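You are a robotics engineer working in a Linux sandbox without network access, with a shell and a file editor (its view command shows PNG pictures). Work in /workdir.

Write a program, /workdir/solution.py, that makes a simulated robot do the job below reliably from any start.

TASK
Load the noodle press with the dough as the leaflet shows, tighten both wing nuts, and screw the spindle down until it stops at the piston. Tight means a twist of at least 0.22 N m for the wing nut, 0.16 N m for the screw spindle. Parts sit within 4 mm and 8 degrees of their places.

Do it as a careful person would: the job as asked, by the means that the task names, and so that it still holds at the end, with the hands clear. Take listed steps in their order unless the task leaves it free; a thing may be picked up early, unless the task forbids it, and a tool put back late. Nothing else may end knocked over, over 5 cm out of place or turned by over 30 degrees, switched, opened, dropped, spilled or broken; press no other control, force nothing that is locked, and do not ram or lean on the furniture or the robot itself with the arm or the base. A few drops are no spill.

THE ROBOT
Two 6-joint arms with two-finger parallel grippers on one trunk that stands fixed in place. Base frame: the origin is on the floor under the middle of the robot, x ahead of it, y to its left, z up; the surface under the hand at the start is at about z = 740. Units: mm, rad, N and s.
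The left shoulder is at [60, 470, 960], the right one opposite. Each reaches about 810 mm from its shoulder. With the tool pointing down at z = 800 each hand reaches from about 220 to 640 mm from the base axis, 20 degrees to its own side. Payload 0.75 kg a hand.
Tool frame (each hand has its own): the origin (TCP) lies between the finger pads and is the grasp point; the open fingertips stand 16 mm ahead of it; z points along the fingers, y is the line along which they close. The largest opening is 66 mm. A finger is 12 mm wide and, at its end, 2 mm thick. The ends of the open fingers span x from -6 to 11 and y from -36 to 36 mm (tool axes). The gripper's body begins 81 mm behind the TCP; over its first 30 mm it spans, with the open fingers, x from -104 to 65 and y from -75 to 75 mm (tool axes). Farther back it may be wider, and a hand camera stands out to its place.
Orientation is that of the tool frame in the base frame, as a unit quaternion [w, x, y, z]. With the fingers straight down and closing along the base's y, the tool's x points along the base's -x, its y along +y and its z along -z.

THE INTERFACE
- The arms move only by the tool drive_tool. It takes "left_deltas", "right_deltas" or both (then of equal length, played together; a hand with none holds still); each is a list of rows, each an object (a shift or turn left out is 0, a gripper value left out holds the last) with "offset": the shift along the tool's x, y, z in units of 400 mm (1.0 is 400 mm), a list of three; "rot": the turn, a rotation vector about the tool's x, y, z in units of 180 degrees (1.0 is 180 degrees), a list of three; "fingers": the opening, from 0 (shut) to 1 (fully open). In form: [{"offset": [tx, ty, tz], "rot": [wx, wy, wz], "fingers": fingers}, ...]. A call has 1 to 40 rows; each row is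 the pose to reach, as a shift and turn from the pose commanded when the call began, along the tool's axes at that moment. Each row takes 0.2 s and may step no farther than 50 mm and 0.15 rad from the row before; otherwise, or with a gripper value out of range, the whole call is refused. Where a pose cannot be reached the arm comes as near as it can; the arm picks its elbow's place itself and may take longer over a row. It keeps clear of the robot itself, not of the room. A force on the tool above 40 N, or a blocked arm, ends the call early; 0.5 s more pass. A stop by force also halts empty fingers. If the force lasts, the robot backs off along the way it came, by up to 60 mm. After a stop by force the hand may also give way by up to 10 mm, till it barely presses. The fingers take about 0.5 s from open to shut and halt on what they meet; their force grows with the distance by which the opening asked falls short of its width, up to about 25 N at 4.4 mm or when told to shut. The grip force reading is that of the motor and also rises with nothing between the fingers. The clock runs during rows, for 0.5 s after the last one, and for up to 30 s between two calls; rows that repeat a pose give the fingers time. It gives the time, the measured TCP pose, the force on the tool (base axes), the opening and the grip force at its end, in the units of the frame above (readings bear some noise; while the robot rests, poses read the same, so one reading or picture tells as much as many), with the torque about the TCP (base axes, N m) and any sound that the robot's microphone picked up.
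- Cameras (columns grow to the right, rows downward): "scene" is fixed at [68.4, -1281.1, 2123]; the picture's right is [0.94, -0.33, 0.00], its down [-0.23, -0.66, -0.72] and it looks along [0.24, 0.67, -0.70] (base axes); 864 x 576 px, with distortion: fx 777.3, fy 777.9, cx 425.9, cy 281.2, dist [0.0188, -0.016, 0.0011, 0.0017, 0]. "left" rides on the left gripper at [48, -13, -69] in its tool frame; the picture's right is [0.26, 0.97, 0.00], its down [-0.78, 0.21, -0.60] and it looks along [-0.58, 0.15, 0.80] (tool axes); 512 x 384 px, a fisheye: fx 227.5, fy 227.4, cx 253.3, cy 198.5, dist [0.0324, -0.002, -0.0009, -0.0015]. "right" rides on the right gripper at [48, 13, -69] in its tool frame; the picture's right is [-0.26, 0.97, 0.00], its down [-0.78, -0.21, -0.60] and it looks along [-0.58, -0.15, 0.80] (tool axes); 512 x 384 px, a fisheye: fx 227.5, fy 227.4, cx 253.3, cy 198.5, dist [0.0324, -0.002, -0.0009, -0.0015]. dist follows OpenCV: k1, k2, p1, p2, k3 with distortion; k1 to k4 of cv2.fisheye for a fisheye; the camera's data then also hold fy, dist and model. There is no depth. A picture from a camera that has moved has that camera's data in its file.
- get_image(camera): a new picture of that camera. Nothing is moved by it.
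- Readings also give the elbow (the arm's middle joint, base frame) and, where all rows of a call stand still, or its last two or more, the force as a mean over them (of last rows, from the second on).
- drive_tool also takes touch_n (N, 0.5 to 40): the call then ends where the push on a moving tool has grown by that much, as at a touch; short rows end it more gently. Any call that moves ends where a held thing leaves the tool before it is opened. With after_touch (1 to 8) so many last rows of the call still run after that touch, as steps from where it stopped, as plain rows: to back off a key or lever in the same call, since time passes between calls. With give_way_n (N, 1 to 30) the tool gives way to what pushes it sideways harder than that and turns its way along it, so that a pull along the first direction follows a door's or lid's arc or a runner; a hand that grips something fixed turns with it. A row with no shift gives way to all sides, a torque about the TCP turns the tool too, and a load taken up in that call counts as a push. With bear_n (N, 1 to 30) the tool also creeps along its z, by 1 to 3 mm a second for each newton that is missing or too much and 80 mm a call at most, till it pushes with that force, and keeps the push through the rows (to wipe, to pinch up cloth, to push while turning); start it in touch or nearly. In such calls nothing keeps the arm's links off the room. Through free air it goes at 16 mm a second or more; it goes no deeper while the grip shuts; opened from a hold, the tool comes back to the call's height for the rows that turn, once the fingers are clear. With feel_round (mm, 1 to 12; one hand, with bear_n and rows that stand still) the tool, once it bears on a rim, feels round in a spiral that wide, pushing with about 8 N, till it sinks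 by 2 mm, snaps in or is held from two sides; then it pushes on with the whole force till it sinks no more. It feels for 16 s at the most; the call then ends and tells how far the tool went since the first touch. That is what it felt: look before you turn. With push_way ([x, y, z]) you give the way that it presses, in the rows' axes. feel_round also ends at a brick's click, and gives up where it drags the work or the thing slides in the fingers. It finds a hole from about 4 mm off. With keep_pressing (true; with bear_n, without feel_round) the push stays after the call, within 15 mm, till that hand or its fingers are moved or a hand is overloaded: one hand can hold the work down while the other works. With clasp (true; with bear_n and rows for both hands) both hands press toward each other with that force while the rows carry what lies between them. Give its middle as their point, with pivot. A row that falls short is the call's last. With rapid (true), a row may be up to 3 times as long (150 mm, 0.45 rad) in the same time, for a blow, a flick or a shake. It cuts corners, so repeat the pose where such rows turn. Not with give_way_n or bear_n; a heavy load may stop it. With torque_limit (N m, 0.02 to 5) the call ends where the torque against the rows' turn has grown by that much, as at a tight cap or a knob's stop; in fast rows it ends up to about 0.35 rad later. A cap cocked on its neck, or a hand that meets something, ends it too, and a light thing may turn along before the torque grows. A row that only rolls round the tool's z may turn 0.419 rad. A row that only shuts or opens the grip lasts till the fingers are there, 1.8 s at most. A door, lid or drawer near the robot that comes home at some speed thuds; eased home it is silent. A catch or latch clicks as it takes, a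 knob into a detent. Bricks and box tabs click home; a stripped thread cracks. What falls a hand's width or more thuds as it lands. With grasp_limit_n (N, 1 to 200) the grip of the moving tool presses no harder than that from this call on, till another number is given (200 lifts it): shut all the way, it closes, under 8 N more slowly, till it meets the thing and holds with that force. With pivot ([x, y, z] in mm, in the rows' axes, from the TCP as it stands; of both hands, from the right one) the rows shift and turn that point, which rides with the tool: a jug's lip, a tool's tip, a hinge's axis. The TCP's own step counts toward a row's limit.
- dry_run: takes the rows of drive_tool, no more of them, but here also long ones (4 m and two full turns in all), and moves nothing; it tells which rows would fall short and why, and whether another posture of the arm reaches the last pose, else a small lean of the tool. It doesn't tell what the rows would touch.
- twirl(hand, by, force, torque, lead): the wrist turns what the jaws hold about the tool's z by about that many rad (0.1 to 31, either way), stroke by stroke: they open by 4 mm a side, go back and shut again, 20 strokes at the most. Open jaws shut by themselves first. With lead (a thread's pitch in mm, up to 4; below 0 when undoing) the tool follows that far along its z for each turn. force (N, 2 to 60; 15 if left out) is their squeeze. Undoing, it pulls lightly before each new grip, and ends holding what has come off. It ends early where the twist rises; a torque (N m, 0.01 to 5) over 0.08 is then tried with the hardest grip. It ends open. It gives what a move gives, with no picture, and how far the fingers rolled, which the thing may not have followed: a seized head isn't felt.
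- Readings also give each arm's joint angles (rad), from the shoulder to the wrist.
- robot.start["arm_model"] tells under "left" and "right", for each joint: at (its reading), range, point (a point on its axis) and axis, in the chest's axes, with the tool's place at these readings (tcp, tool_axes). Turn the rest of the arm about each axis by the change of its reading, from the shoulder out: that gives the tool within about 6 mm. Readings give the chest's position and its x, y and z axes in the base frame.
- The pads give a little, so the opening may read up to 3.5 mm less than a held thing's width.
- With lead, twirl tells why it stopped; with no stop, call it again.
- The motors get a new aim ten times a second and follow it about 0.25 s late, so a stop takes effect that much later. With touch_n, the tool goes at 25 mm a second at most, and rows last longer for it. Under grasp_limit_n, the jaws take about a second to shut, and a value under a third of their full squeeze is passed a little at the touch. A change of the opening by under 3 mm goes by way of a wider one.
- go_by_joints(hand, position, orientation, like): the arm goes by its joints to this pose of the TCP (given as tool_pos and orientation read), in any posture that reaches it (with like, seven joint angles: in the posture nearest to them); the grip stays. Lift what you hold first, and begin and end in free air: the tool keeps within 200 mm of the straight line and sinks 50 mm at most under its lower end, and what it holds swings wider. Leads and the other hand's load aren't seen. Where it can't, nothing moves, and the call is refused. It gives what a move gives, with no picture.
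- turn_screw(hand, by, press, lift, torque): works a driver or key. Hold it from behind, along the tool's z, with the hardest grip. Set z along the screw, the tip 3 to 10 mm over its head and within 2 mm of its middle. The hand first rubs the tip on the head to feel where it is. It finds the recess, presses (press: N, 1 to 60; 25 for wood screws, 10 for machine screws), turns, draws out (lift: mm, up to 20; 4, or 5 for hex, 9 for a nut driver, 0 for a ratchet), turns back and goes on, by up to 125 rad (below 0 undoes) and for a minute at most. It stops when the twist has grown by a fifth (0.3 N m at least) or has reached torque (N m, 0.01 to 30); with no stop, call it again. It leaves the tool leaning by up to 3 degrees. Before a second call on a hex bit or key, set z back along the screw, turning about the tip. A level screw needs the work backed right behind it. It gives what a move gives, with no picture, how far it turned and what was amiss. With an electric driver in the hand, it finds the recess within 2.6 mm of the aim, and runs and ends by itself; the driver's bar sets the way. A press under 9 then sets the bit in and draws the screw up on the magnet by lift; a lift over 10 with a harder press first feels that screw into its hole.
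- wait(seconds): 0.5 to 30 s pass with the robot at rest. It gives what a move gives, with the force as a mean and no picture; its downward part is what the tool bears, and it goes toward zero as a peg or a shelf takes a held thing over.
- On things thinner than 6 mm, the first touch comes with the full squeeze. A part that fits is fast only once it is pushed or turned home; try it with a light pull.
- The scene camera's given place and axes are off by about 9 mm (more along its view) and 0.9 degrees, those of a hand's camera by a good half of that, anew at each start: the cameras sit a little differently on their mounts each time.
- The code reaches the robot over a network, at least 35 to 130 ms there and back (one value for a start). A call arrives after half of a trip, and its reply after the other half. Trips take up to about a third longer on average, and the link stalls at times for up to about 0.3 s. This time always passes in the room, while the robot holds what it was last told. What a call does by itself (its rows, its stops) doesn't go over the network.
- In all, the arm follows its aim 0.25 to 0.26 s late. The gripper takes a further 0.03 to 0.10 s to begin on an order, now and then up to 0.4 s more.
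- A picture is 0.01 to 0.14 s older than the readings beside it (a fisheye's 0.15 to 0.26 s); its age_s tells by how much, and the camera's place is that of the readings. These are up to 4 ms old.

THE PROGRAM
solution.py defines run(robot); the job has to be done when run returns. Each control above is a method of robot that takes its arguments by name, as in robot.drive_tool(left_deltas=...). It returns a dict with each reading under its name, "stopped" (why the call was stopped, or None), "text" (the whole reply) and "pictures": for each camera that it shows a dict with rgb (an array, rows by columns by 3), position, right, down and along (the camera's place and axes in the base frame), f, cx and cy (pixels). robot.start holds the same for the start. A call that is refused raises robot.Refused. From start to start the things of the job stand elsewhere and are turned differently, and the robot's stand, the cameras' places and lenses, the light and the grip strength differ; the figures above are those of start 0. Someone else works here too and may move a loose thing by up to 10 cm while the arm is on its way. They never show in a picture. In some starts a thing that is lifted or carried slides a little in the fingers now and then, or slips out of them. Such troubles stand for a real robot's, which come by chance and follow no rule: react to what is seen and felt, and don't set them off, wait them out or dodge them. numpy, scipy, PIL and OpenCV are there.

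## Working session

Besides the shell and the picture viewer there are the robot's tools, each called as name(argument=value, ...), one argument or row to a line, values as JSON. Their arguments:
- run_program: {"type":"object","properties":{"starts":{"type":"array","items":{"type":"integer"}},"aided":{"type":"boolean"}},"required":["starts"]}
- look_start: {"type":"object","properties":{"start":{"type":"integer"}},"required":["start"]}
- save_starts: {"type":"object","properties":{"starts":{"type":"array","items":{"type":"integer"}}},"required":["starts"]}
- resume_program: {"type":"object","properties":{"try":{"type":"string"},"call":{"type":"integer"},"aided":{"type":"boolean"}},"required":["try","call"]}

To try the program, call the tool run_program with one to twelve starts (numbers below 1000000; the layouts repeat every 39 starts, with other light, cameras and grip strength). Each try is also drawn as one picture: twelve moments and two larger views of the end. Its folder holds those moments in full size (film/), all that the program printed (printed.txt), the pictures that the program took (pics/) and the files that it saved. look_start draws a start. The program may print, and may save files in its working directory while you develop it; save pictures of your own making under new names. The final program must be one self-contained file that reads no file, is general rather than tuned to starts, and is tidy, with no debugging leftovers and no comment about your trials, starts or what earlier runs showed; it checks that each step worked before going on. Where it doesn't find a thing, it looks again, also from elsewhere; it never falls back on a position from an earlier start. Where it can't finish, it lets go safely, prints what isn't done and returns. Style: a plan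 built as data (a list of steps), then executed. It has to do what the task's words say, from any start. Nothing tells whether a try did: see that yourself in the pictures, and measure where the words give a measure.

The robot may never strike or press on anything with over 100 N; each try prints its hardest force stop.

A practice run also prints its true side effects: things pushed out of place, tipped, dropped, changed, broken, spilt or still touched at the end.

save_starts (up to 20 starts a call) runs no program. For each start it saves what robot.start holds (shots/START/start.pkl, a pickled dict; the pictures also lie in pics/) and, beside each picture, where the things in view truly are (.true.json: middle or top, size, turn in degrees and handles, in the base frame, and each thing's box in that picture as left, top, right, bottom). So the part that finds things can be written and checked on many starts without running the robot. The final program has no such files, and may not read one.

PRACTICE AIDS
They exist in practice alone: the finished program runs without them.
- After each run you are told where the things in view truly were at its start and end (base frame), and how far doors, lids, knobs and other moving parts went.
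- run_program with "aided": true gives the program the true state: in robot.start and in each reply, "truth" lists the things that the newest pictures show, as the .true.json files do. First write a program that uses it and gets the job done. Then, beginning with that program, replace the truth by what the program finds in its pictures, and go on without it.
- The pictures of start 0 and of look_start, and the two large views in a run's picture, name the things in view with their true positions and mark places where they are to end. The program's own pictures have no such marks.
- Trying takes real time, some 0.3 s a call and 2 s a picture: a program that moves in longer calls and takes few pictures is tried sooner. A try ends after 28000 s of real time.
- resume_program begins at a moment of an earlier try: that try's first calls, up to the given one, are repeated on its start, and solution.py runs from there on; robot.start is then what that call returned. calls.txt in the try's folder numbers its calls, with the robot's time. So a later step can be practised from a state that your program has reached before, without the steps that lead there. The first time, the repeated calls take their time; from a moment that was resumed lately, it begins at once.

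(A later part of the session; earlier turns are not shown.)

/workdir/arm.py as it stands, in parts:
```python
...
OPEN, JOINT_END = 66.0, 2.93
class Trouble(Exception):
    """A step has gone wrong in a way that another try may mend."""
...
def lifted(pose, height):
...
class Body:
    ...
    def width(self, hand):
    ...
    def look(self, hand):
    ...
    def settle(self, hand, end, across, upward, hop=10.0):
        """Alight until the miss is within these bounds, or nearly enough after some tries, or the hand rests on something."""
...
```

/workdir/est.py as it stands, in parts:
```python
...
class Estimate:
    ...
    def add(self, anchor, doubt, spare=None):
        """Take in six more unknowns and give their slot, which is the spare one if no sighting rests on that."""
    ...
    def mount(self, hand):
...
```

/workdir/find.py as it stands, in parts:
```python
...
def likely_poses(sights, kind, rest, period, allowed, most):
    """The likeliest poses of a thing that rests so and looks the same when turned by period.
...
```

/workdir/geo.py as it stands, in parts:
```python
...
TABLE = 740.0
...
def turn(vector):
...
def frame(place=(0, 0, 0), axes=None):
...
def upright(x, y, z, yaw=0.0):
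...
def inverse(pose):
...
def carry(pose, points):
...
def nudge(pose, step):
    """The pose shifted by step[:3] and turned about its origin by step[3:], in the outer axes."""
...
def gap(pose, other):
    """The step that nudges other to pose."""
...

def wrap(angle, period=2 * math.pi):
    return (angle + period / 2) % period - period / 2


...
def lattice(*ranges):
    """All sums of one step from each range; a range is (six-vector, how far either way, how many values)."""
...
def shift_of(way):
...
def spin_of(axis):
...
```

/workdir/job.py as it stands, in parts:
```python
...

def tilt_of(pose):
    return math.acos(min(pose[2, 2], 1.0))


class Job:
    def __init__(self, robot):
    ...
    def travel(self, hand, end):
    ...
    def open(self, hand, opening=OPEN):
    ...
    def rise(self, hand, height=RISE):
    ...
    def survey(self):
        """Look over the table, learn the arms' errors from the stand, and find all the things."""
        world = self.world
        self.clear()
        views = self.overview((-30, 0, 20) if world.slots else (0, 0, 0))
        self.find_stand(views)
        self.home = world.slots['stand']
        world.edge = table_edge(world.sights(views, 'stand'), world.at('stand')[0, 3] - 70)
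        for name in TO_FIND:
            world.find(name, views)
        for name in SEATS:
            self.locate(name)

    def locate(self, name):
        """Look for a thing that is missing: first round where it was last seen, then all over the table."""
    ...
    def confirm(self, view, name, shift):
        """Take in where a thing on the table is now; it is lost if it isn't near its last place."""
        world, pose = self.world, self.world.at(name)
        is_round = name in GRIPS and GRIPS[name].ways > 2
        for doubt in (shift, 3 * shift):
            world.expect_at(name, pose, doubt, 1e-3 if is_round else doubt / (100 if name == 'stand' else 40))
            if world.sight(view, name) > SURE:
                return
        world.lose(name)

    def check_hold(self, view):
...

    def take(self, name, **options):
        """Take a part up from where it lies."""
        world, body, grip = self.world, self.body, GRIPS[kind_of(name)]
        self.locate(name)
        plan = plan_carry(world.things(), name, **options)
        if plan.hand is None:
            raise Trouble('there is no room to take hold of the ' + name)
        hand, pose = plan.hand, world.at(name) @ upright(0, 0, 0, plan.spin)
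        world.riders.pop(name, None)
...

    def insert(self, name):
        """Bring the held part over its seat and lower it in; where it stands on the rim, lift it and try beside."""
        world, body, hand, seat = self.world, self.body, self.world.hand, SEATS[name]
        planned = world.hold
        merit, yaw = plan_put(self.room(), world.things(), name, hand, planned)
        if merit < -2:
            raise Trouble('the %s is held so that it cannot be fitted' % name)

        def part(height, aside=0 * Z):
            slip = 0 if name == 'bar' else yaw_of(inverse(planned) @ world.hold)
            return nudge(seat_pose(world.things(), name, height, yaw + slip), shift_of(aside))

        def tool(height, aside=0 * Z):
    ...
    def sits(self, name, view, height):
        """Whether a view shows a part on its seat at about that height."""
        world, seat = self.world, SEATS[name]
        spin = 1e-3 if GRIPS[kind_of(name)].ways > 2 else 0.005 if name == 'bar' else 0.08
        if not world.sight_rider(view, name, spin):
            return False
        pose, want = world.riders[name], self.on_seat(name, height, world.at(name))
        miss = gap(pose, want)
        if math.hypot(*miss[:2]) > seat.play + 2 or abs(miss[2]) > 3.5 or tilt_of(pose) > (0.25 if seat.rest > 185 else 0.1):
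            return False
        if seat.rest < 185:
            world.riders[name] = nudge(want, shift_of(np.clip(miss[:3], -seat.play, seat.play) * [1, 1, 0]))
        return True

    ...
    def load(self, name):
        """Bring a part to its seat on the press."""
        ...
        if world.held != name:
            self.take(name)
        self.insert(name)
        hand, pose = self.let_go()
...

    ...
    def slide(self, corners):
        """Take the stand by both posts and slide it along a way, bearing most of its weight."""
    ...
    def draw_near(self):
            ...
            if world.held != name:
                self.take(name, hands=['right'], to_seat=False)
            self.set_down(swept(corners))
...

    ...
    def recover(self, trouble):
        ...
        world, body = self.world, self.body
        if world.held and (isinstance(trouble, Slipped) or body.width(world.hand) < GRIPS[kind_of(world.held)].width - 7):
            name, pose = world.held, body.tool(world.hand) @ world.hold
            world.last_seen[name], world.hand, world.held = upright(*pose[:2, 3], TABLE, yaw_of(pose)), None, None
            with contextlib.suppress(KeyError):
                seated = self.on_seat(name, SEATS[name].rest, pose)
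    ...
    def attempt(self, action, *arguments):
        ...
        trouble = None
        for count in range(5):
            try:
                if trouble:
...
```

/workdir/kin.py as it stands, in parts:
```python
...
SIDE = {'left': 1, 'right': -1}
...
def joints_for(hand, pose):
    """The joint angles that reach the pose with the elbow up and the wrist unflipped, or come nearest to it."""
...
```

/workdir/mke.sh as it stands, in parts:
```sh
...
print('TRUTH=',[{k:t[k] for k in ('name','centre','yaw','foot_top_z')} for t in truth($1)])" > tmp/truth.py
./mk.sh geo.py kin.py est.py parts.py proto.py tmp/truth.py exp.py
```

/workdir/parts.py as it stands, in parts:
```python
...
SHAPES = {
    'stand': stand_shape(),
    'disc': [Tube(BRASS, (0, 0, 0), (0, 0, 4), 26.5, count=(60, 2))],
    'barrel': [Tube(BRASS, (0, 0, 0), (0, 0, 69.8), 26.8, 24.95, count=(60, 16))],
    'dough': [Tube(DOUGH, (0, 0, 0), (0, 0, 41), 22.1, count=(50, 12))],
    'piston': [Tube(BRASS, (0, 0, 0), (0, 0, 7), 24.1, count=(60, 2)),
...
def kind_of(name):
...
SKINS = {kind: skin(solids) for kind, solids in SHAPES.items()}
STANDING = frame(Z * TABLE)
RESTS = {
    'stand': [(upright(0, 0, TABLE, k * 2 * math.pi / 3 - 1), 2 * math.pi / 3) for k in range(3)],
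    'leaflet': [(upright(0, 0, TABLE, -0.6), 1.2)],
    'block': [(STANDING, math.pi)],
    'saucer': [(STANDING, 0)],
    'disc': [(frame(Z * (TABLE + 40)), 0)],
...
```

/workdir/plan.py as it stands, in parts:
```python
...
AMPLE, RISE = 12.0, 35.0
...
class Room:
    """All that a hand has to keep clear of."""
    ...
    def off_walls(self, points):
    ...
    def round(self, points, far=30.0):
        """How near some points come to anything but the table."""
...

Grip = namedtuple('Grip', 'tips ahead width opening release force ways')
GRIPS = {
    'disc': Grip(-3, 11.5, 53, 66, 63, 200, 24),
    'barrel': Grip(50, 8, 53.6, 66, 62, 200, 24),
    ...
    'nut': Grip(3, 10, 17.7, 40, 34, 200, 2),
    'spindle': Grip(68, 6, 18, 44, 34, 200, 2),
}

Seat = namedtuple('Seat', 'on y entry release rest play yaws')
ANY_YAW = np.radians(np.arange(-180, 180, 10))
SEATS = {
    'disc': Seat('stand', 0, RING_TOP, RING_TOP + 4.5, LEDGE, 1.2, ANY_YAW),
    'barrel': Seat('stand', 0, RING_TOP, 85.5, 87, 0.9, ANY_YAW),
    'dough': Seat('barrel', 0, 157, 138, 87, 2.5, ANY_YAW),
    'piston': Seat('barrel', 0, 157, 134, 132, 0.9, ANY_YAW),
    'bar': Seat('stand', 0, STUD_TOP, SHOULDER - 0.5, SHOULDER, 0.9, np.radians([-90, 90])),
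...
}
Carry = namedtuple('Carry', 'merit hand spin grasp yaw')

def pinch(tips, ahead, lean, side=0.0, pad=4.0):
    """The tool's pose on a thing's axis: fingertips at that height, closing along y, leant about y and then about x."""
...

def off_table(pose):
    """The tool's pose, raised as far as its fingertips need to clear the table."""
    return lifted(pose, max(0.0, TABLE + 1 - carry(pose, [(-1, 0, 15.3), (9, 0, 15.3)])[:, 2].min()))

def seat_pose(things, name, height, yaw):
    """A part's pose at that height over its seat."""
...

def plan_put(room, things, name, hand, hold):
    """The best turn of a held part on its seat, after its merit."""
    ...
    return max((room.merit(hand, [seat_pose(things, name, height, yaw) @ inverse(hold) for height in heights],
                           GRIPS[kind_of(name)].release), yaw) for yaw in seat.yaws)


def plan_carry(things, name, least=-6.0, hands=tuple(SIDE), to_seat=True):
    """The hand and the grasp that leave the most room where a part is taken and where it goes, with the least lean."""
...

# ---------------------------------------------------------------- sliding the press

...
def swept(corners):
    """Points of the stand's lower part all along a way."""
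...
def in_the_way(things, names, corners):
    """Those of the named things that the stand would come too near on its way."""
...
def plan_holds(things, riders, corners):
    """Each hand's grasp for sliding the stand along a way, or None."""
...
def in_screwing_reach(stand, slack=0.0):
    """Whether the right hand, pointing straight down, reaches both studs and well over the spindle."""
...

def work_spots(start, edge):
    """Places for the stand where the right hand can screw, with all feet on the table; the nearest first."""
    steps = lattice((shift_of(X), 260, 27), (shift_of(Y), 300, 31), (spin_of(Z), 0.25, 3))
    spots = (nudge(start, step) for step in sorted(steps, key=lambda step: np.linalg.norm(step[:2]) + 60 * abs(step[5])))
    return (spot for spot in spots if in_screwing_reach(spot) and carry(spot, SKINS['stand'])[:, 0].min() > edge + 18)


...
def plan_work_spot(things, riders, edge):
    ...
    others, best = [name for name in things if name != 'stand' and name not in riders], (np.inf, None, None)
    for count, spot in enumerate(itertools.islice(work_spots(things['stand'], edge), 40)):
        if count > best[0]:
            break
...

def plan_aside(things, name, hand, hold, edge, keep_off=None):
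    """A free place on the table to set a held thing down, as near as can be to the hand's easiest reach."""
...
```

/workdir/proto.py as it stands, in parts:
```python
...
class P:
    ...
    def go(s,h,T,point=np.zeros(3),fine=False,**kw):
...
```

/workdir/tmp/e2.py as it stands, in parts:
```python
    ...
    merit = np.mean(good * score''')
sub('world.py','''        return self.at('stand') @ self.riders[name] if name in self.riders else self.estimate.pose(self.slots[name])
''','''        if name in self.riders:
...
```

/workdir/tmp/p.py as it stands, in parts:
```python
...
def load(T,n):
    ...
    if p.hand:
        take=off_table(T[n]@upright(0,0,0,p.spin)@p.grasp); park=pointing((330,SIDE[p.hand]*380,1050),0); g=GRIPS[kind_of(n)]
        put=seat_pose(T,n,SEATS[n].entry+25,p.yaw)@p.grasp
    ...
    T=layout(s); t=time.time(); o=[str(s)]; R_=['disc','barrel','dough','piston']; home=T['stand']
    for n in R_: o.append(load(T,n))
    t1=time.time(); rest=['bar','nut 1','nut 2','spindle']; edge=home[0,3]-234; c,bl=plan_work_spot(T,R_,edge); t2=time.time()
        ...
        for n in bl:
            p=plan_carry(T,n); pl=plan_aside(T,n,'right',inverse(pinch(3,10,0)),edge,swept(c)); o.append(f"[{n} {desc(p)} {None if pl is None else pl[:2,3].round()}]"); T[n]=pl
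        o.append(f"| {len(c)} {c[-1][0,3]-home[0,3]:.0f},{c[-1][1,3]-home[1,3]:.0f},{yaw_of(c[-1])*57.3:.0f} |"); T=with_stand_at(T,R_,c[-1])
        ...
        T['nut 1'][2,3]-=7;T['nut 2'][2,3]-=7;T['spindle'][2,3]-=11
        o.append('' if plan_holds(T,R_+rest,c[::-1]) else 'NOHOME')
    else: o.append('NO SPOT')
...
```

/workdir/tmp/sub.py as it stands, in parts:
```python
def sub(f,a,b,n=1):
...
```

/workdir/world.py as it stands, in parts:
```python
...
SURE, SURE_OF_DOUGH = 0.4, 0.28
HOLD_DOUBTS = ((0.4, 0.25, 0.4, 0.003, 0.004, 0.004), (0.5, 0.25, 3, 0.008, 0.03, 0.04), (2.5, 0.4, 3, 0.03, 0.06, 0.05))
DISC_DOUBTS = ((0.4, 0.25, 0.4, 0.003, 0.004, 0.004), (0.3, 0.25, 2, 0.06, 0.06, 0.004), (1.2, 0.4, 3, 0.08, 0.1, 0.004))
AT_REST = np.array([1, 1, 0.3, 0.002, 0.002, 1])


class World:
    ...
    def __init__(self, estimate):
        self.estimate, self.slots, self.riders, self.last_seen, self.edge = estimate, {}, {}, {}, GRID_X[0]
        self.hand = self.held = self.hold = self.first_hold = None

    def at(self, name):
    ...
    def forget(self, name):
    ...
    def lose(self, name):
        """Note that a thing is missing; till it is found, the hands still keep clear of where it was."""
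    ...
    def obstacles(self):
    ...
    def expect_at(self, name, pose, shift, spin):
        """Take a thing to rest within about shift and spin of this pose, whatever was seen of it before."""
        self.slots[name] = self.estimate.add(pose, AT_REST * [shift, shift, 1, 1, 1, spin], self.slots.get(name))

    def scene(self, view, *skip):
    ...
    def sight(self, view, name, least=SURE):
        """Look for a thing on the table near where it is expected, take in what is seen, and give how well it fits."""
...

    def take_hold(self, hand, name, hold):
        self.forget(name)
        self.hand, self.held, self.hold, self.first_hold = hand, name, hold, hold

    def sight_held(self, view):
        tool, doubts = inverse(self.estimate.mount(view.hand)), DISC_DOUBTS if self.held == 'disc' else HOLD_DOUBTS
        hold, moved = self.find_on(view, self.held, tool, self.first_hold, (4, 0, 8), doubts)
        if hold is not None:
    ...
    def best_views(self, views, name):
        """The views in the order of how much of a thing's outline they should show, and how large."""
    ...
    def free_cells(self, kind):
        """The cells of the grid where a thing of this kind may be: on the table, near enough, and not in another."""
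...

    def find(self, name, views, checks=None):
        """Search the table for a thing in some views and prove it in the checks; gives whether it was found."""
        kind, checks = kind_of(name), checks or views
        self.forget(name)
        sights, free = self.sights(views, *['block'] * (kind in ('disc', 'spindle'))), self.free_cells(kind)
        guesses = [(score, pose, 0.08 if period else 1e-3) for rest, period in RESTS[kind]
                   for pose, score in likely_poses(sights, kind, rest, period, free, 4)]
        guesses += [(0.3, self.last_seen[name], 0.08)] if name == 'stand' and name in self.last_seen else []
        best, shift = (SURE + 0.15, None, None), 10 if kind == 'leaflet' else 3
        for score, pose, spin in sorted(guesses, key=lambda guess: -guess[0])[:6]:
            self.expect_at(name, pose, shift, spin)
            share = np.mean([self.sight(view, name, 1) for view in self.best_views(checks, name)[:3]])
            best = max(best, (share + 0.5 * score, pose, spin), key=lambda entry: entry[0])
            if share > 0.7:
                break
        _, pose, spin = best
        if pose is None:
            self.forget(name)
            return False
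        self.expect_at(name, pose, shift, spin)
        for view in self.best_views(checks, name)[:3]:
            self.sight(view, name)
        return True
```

View /workdir/tmp/m.png

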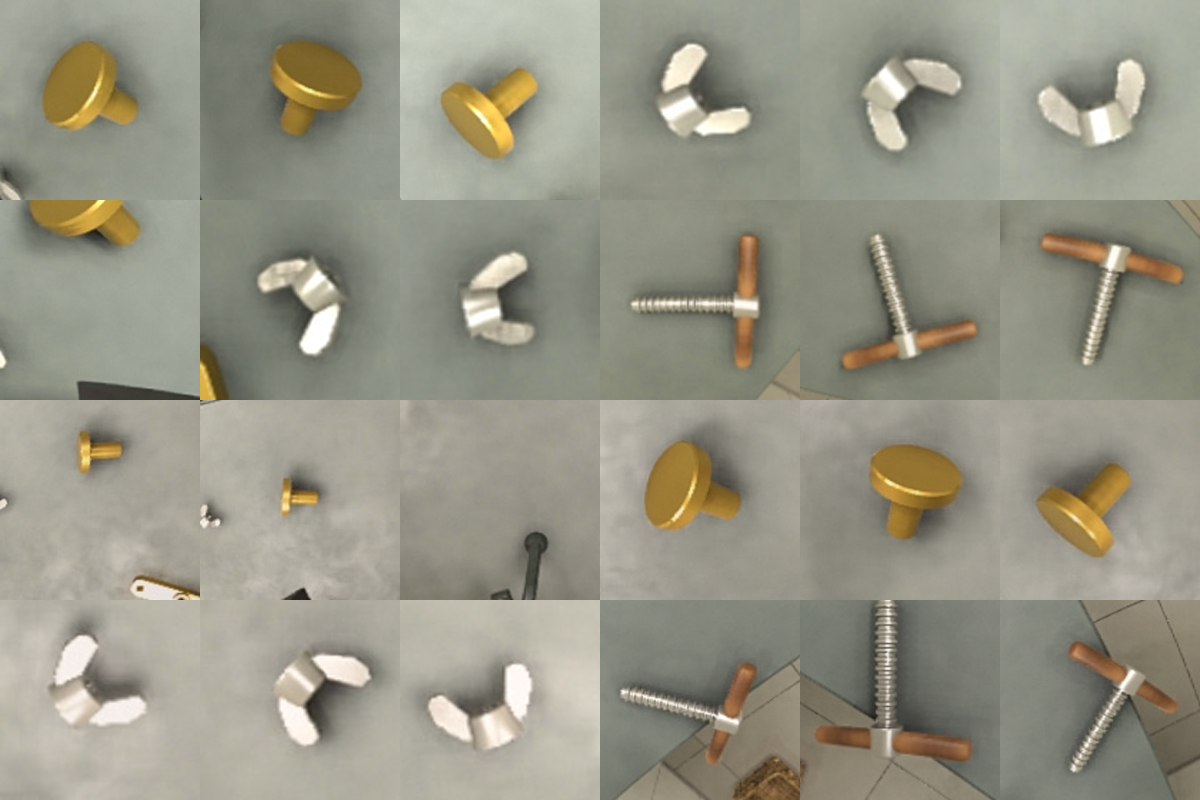

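```bash
cd /workdir && cat > tmp/e3.py <<'E'
import sys; sys.path.insert(0,'tmp')
from sub import sub
# ---- geo
sub('geo.py','''def wrap(angle''','''def tilt_of(pose):
    return math.acos(np.clip(pose[2, 2], -1.0, 1.0))


def wrap(angle''')
sub('job.py','''def tilt_of(pose):
    return math.acos(min(pose[2, 2], 1.0))


''','')
# ---- parts
s=open('parts.py').read()
s+='''ROUND = ('disc', 'barrel', 'dough', 'piston', 'saucer')


def toppled(kind, tilt):
    """How a part lies on the table when its axis leans by that many degrees."""
    pose = frame(axes=turn(X * math.radians(tilt)))
    points = carry(pose, SKINS[kind])
    return frame(np.r_[-points[:, :2].mean(axis=0), TABLE - points[:, 2].min()]) @ pose


FALLEN = {
    'disc': [(STANDING, 0)],
    'barrel': [(toppled('barrel', 90), math.pi)],
    'dough': [(toppled('dough', 90), math.pi)],
    'piston': [(toppled('piston', 112), 2 * math.pi)],
    'nut': [(toppled('nut', 90), 2 * math.pi)],
    'spindle': [(toppled('spindle', 87), 2 * math.pi)],
}


def has_fallen(name, pose):
    return tilt_of(pose) > 1 or (name == 'disc' and pose[2, 3] < TABLE + 10)
'''
open('parts.py','w').write(s)
# ---- world
sub('world.py','''AT_REST = np.array([1, 1, 0.3, 0.002, 0.002, 1])
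''','')
sub('world.py','''        self.hand = self.held = self.hold = self.first_hold = None
''','''        self.hand = self.held = self.grip = self.hold = self.first_hold = None
''')
sub('world.py','''        self.slots[name] = self.estimate.add(pose, AT_REST * [shift, shift, 1, 1, 1, spin], self.slots.get(name))
''','''        turns = (0.04, 0.04, spin) if tilt_of(pose) > 1 else (0.002, 0.002, 0.001 if name in ROUND else spin)
        self.slots[name] = self.estimate.add(pose, np.array([shift, shift, 0.3, *turns]), self.slots.get(name))
''')
sub('world.py','''    def take_hold(self, hand, name, hold):
        self.forget(name)
        self.hand, self.held, self.hold, self.first_hold = hand, name, hold, hold
''','''    def take_hold(self, hand, name, grip, hold):
        self.forget(name)
        self.hand, self.held, self.grip, self.hold, self.first_hold = hand, name, grip, hold, hold
''')
sub('world.py','''        tool, doubts = inverse(self.estimate.mount(view.hand)), DISC_DOUBTS if self.held == 'disc' else HOLD_DOUBTS
''','''        tool, doubts = inverse(self.estimate.mount(view.hand)), np.array(DISC_DOUBTS if self.held == 'disc' else HOLD_DOUBTS)
        doubts = doubts[:, [1, 0, 2, 4, 3, 5]] if self.grip.crosswise else doubts
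''')
sub('world.py','< 620)','< 660)')
a=open('world.py').read(); i=a.index('    def find(self')
a=a[:i]+'''    def find(self, name, views, checks=None):
        """Search the table for a thing in some views and prove it in the checks; gives whether it was found."""
        kind, checks, lost = kind_of(name), checks or views, name in self.last_seen
        self.forget(name)
        sights, free = self.sights(views, *['block'] * (kind in ('disc', 'spindle'))), self.free_cells(kind)
        guesses = [guess for rest, period in RESTS[kind] + FALLEN.get(kind, []) * lost
                   for guess in likely_poses(sights, kind, rest, period, free, 4)]
        guesses += [(self.last_seen[name], 0.3)] if lost and name == 'stand' else []
        best, found, shift = SURE + 0.15, None, 10 if kind == 'leaflet' else 3
        for pose, score in sorted(guesses, key=lambda guess: -guess[1])[:8 if lost else 5]:
            self.expect_at(name, pose, shift, 0.08)
            share = np.mean([self.sight(view, name, 1) for view in self.best_views(checks, name)[:3]])
            if share + 0.5 * score > best and share > SURE * lost:
                best, found = share + 0.5 * score, pose
            if share > 0.7:
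                break
        if found is None:
            self.forget(name)
            return False
        self.expect_at(name, found, shift, 0.08)
        for view in self.best_views(checks, name)[:3]:
            self.sight(view, name)
        return True
'''
open('world.py','w').write(a)
# ---- plan
sub('plan.py','''Grip = namedtuple('Grip', 'tips ahead width opening release force ways')
GRIPS = {
    'disc': Grip(-3, 11.5, 53, 66, 63, 200, 24),''','''Grip = namedtuple('Grip', 'tips ahead width opening release force ways leans floor crosswise', defaults=((-63, 63), 1.0, False))
GRIPS = {
    'disc': Grip(-3, 11.5, 53, 66, 63, 200, 24, (-63, 35)),''')
sub('plan.py','''    'spindle': Grip(68, 6, 18, 44, 34, 200, 2),
}
''','''    'spindle': Grip(68, 6, 18, 44, 34, 200, 2),
}
FALLEN_GRIPS = {
    'disc': GRIPS['disc']._replace(floor=-1.5),
    **{kind: GRIPS[kind]._replace(leans=(-77, 77)) for kind in ('barrel', 'dough', 'piston')},
    'nut': Grip(9, 10, 39, 56, 52, 15, 2, (-77, 77), 0.0, True),
    'spindle': Grip(33, 8, 12, 34, 28, 200, 2, (-77, 77), 1.0, True),
}
''')
sub('plan.py',"'merit hand spin grasp yaw')","'merit hand grip turn grasp yaw', defaults=[None] * 5)")
sub('plan.py','''def off_table(pose):
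    """The tool's pose, raised as far as its fingertips need to clear the table."""
    return lifted(pose, max(0.0, TABLE + 1 - carry(''','''def off_table(pose, floor):
    """The tool's pose, raised as far as its fingertips need to be that high over the table."""
    return lifted(pose, max(0.0, TABLE + floor - carry(''')
sub('plan.py','def plan_put(room, things, name, hand, hold):','def plan_put(room, things, name, hand, grip, hold):')
sub('plan.py','''                           GRIPS[kind_of(name)].release), yaw)''','''                           grip.release), yaw)''')
a=open('plan.py').read(); i=a.index('def plan_carry'); k=a.index('# ---------------------------------------------------------------- sliding')
a=a[:i]+'''def like_turns(name, ways, fallen):
    """The turns that leave a part as it looks: about its axis, and end over end for a fallen barrel or roll."""
    turns = [upright(0, 0, 0, 2 * math.pi * k / ways) for k in range(ways)]
    if fallen and name in ('barrel', 'dough'):
        turns += [frame(Z * SHAPES[name][0].length, turn(X * math.pi)) @ spin for spin in turns]
    return turns


def plan_carry(things, name, least=-6.0, hands=tuple(SIDE), to_seat=True):
    """The hand and the grasp that leave the most room where a part is taken and where it goes, with the least lean."""
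    fallen, room, best = has_fallen(name, things[name]), Room(things, name), Carry(least)
    grip = (FALLEN_GRIPS if fallen else GRIPS)[kind_of(name)]
    turns = like_turns(name, grip.ways, fallen)
    leans = [(abs(lean) / 12 + 1.5 * (lean > 10) + abs(side) / 2.5, math.radians(lean), math.radians(side))
             for lean in range(grip.leans[0], grip.leans[1] + 1, 7)
             for side in ((0, -6, 6, -12, 12) if grip.ways == 2 and not fallen else (0,))]
    for (cost, lean, side), hand in itertools.product(sorted(leans), hands):
        if AMPLE - cost < best.merit + 0.5:
            break
        grasp = upright(0, 0, 0, grip.crosswise * math.pi / 2) @ pinch(grip.tips, grip.ahead, lean, side)
        takes = [off_table(things[name] @ like @ grasp, grip.floor) for like in turns]
        merits = np.array([room.merit(hand, [pose, lifted(pose, RISE)], grip.opening)
                           if pose[2, 2] < -0.3 and abs(pose[2, 1]) < 0.25 + 0.15 * grip.crosswise else -999 for pose in takes])
        if merits.max() - cost > best.merit:
            merit, yaw = plan_put(room, things, name, hand, grip, inverse(grasp)) if to_seat else (AMPLE, 0.0)
            roll = joints_for(hand, seat_pose(things, name, SEATS[name].entry, yaw) @ grasp)[5]
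            k = np.argmax(merits - [0.5 * abs(joints_for(hand, pose)[5] - roll) + 20 * fallen * abs(pose[2, 1]) for pose in takes])
            best = max(best, Carry(min(merit, merits[k]) - cost, hand, grip, turns[k], grasp, yaw), key=lambda plan: plan.merit)
    return best


'''+a[k:]
i=a.index('def plan_aside')
a=a[:i]+'''def plan_disc_spot(things, edge):
    """The shortest way of the empty stand to a place where the disc can be laid in, or None."""
    start, others = things['stand'], [name for name in things if name != 'stand']
    for spot in itertools.islice(spots_round(start, edge, 100, 100, 0.5), 1, 250):
        if (not in_the_way(things, others, [start, spot]) and plan_carry({**things, 'stand': spot}, 'disc', 1.0).hand
                and plan_holds(things, (), [start, spot])):
            return [start, spot]
    return None


def free_places(things, name, hand, hold, edge, aside, keep_off=None):
    """Where a held part can be stood on the table, nearest to that far aside first, each with the tool's pose for it.

    The piston may be let go aslant, since it rocks upright on its wide foot.
    """
    room, points = Room(things, name), SKINS[kind_of(name)]
    taken = cKDTree(np.vstack([room.points] + ([] if keep_off is None else [keep_off])) * [1, 1, 0])
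    for step in sorted(lattice((shift_of(X), 210, 15), (shift_of(Y), 210, 15)), key=np.linalg.norm):
        for yaw, slant in itertools.product(np.radians(range(-150, 180, 60)), (0, 0.3, -0.3) if name == 'piston' else (0,)):
            place = upright(370 + step[0], aside * SIDE[hand] + step[1], TABLE, yaw)
            pose, outline = place @ frame(axes=turn(hold[1, :3] * slant)), carry(place, points)
            tool = lifted(pose, TABLE - carry(pose, points)[:, 2].min()) @ inverse(hold)
            if (outline[:, 0].min() > max(edge + 40, 270) and np.abs(outline[:, 1]).max() < 540 and room.off_walls(outline) > 50
                    and taken.query(outline * [1, 1, 0])[0].min() > 45 and room.merit(hand, [tool, lifted(tool, RISE)], OPEN) > 6):
                yield place, pose, tool
                break
'''
a=a.replace("yield place, pose, tool","yield place, tool")
open('plan.py','w').write(a)
sub('plan.py','''def work_spots(start, edge):
    """Places for the stand where the right hand can screw, with all feet on the table; the nearest first."""
    steps = lattice((shift_of(X), 260, 27), (shift_of(Y), 300, 31), (spin_of(Z), 0.25, 3))
    spots = (nudge(start, step) for step in sorted(steps, key=lambda step: np.linalg.norm(step[:2]) + 60 * abs(step[5])))
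    return (spot for spot in spots if in_screwing_reach(spot) and carry(spot, SKINS['stand'])[:, 0].min() > edge + 18)
''','''def spots_round(start, edge, far_x, far_y, far_turn):
    """Places for the stand with all feet on the table; the nearest first."""
    steps = lattice((shift_of(X), far_x, far_x // 10 + 1), (shift_of(Y), far_y, far_y // 10 + 1),
                    (spin_of(Z), far_turn, round(8 * far_turn) + 1))
    spots = (nudge(start, step) for step in sorted(steps, key=lambda step: np.linalg.norm(step[:2]) + 60 * abs(step[5])))
    return (spot for spot in spots if carry(spot, SKINS['stand'])[:, 0].min() > edge + 18)
''')
sub('plan.py','''    for count, spot in enumerate(itertools.islice(work_spots(things['stand'], edge), 40)):
''','''    spots = filter(in_screwing_reach, spots_round(things['stand'], edge, 260, 300, 0.25))
    for count, spot in enumerate(itertools.islice(spots, 40)):
''')
# ---- job
sub('job.py','''        is_round = name in GRIPS and GRIPS[name].ways > 2
''','')
sub('job.py',"1e-3 if is_round else doubt /","doubt /")
a=open('job.py').read(); i=a.index('    def take(self'); k=a.index('    def insert(self')
a=a[:i]+'''    def take(self, name, plan):
        """Take a part up from where it lies."""
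        world, body, hand, grip = self.world, self.body, plan.hand, plan.grip
        if hand is None:
            raise Trouble('there is no room to take hold of the ' + name)
        pose = world.at(name) @ plan.turn
        world.riders.pop(name, None)
        world.expect_at(name, pose, 1, 0.001)

        def target():
            return off_table(world.at(name) @ plan.grasp, grip.floor)

        self.travel(hand, lifted(target(), RISE))
        self.open(hand, grip.opening)
        self.confirm(body.look(hand), name, 3.5)
        body.settle(hand, target(), 2.5, 2.0, RISE - 5)
        self.confirm(body.look(hand), name, 1.5)
        miss = gap(body.tool(hand), target())
        if math.hypot(*miss[:2]) > 2.2 or abs(miss[2]) > 1.8:
            body.settle(hand, target(), 1.8, 1.5)
        hold = inverse(body.tool(hand)) @ world.at(name)
        body.grip([hand], 0, grip.force)
        if not grip.width - 5 < body.width(hand) < grip.width + 3:
            body.grip([hand], grip.opening)
            world.lose(name)
        hold[1, 3] -= carry(hold, Z * (grip.tips + 5))[1]
        world.take_hold(hand, name, grip, hold)
        self.rise(hand)
        self.check_hold(body.look(hand))

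    def fetch(self, name):
        """Take a part so that it can be fitted. If no hand can, move the stand, or stand the part up on a better place."""
        world = self.world
        self.locate(name)
        plan = plan_carry(world.things(), name)
        if plan.hand is None and name == 'disc' and (corners := plan_disc_spot(world.things(), world.edge)):
            self.slide(corners)
            plan = plan_carry(world.things(), name)
        elif plan.hand is None or (kind_of(name) == 'nut' and plan.grip.crosswise):
            self.take(name, plan_carry(world.things(), name, to_seat=False))
            self.set_down()
            plan = plan_carry(world.things(), name)
        self.take(name, plan)

    def let_go(self):
        """Open the fingers and draw them off; gives the hand and where the part was let go."""
        world, body, hand, grip = self.world, self.body, self.world.hand, self.world.grip
        pose = body.tool(hand) @ world.hold
        body.grip([hand], grip.release)
        if body.width(hand) < (grip.width + grip.release) / 2:
            body.grip([hand], 0, grip.force)
            raise Trouble('the fingers have no room to open')
        world.hand = world.held = None
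        return hand, pose

    def set_down(self, keep_off=None):
        """Stand the held part on the table: well aside of some points, or else where it can be taken to be fitted."""
        world, hand, name, things = self.world, self.world.hand, self.world.held, self.world.things()
        places = list(itertools.islice(free_places(
            world.obstacles(), name, hand, world.hold, world.edge, 200 if keep_off is None else 400, keep_off), 25))
        if not places:
            raise Trouble('there is no free place for the ' + name)
        place, tool = next((entry for entry in places if keep_off is None and SEATS[name].on in things
                            and plan_carry({**things, name: entry[0]}, name, 2.0).hand), places[0])
        pose = tool @ world.hold
        self.travel(hand, lifted(tool, RISE))
        world.sight_held(self.body.look(hand))
        self.body.settle(hand, lifted(pose, -1) @ inverse(world.hold), 6.0, 2.5, RISE - 5)
        self.let_go()
        world.expect_at(name, place, 2, 0.05)
        self.rise(hand)
        self.confirm(self.body.look(hand), name, 2.5)

'''+a[k:]
open('job.py','w').write(a)
sub('job.py','plan_put(self.room(), world.things(), name, hand, planned)','plan_put(self.room(), world.things(), name, hand, world.grip, planned)')
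sub('job.py',"spin = 1e-3 if GRIPS[kind_of(name)].ways > 2 else","spin = 0.001 if name in ROUND else")
sub('job.py','''            self.take(name)
        self.insert(name)''','''            self.fetch(name)
        self.insert(name)''')
sub('job.py',"self.take(name, hands=['right'], to_seat=False)","self.locate(name)\n                self.take(name, plan_carry(world.things(), name, hands=['right'], to_seat=False))")
sub('job.py',"< GRIPS[kind_of(world.held)].width - 7","< world.grip.width - 7")
sub('job.py',"for count in range(5):\n            try","for count in range(7):\n            try")
sub('job.py',"with contextlib.suppress(KeyError):","with contextlib.suppress(KeyError, Misplaced):")
sub('tmp/p.py',"off_table(T[n]@upright(0,0,0,p.spin)@p.grasp)","off_table(T[n]@p.turn@p.grasp,p.grip.floor)")
sub('tmp/p.py',"g=GRIPS[kind_of(n)]","g=p.grip")
sub('tmp/p.py',"pl=plan_aside(T,n,'right',inverse(pinch(3,10,0)),edge,swept(c))","pl=next(free_places(T,n,'right',inverse(pinch(3,10,0)),edge,400,swept(c)))[0]")
sub('tmp/p.py',"p=plan_carry(T,n); pl=","p=plan_carry(T,n,hands=['right'],to_seat=False); pl=")
sub('tmp/p.py',"    for n in R_: o.append(load(T,n))","""    if plan_carry(T,'disc').hand is None:
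        c=plan_disc_spot(T,home[0,3]-234); o.append('S'+str(c and (gap(c[1],c[0])*[1,1,1,57,57,57]).round()[[0,1,5]]))
        if c: T['stand']=c[1]
    for n in R_: o.append(load(T,n))""")
sub('tmp/p.py',"plan_holds(T,R_+rest,c[::-1])","plan_holds(T,R_+rest,[c[-1],home])")
E
python3 tmp/e3.py && python3 tmp/p.py 16 27 15 4 12 13 26
```

```text
16 l-2/-56(45,46) r11/-7(10,28) r10/-21(14,67) r11/-7(13,21) | 2 -40,-40,14 | r12/0(14,11) r11/-7(18,14) r12/0(11,10) l7/-56(15,8)  t 2 0 0
27 l-1/-56(48,46) r5/63(11,17) r9/-14(10,19) r10/-21(10,20) | 2 -100,-40,0 | r12/0(21,11) r11/0(24,64) r12/0(11,9) l2/-43s9(55,11)  t 2 6 1
15 l4/-49(51,48) r10/-14(12,49) l8/-35(21,61) r10/-14(16,44) | 2 -60,-80,0 | r12/0(17,12) r11/0(15,13) r12/0(16,0) l1/-57s7(16,56)  t 1 2 0
4 l4/-49(43,61) l10/-14(22,44) r11/7(10,19) r11/7(15,88) | 2 -60,-40,0 | r12/0(20,12) r11/-7(13,11) r12/0(13,11) l7/28(14,0)  t 2 0 0
12 l4/-49(44,71) l10/-14(21,197) l9/-14(10,20) l9/-21(12,17) [bar r4/0s12 [ 370. -400.]] | 2 -140,-160,0 | r12/0(15,13) r11/-7(12,10) r11/-7(23,1) l8/-35(17,-0)  t 2 3 1
13 l4/-49(47,19) l10/-14(11,33) l9/-14(14,78) l9/-21(11,34) [nut 1 r12/0 [ 370. -400.]] | 3 -140,-160,0 | r12/0(12,11) r11/-7(16,14) r12/0(13,20) l8/-35(17,-0)  t 2 3 0
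26 l8/0(28,198) l12/0(9,29) l10/-14(14,17) l9/-28(41,60) [nut 1 r12/0 [ 370. -400.]] | 2 -100,-200,0 | r11/0(13,12) r11/-7(20,0) r12/0(13,0) l8/-35(24,0)  t 1 3 0
```

```bash
cd /workdir && ls && wc -l geo.py kin.py est.py parts.py arm.py find.py world.py plan.py job.py debug.py scatter.py && cat mkd.sh
```

```text
arm.py
cfg.json
debug.py
dev.py
dv.py
est.py
exp.py
find.py
geo.py
job.py
kin.py
lib0.py
mk.sh
mkd.sh
mke.sh
models.py
mont.py
off.py
parts.py
pics
plan.py
proto.py
runs
scatter.py
shots
solution.py
start0
tmp
world.py
   433 geo.py
    74 kin.py
    98 est.py
   144 parts.py
   175 arm.py
   118 find.py
   159 world.py
   345 plan.py
   559 job.py
    84 debug.py
    33 scatter.py
  2222 total
#!/bin/bash
cd /workdir; ./mk.sh geo.py kin.py est.py parts.py arm.py find.py world.py plan.py job.py "$@" && python3 -c "import ast,sys;ast.parse(open('solution.py').read())"
```

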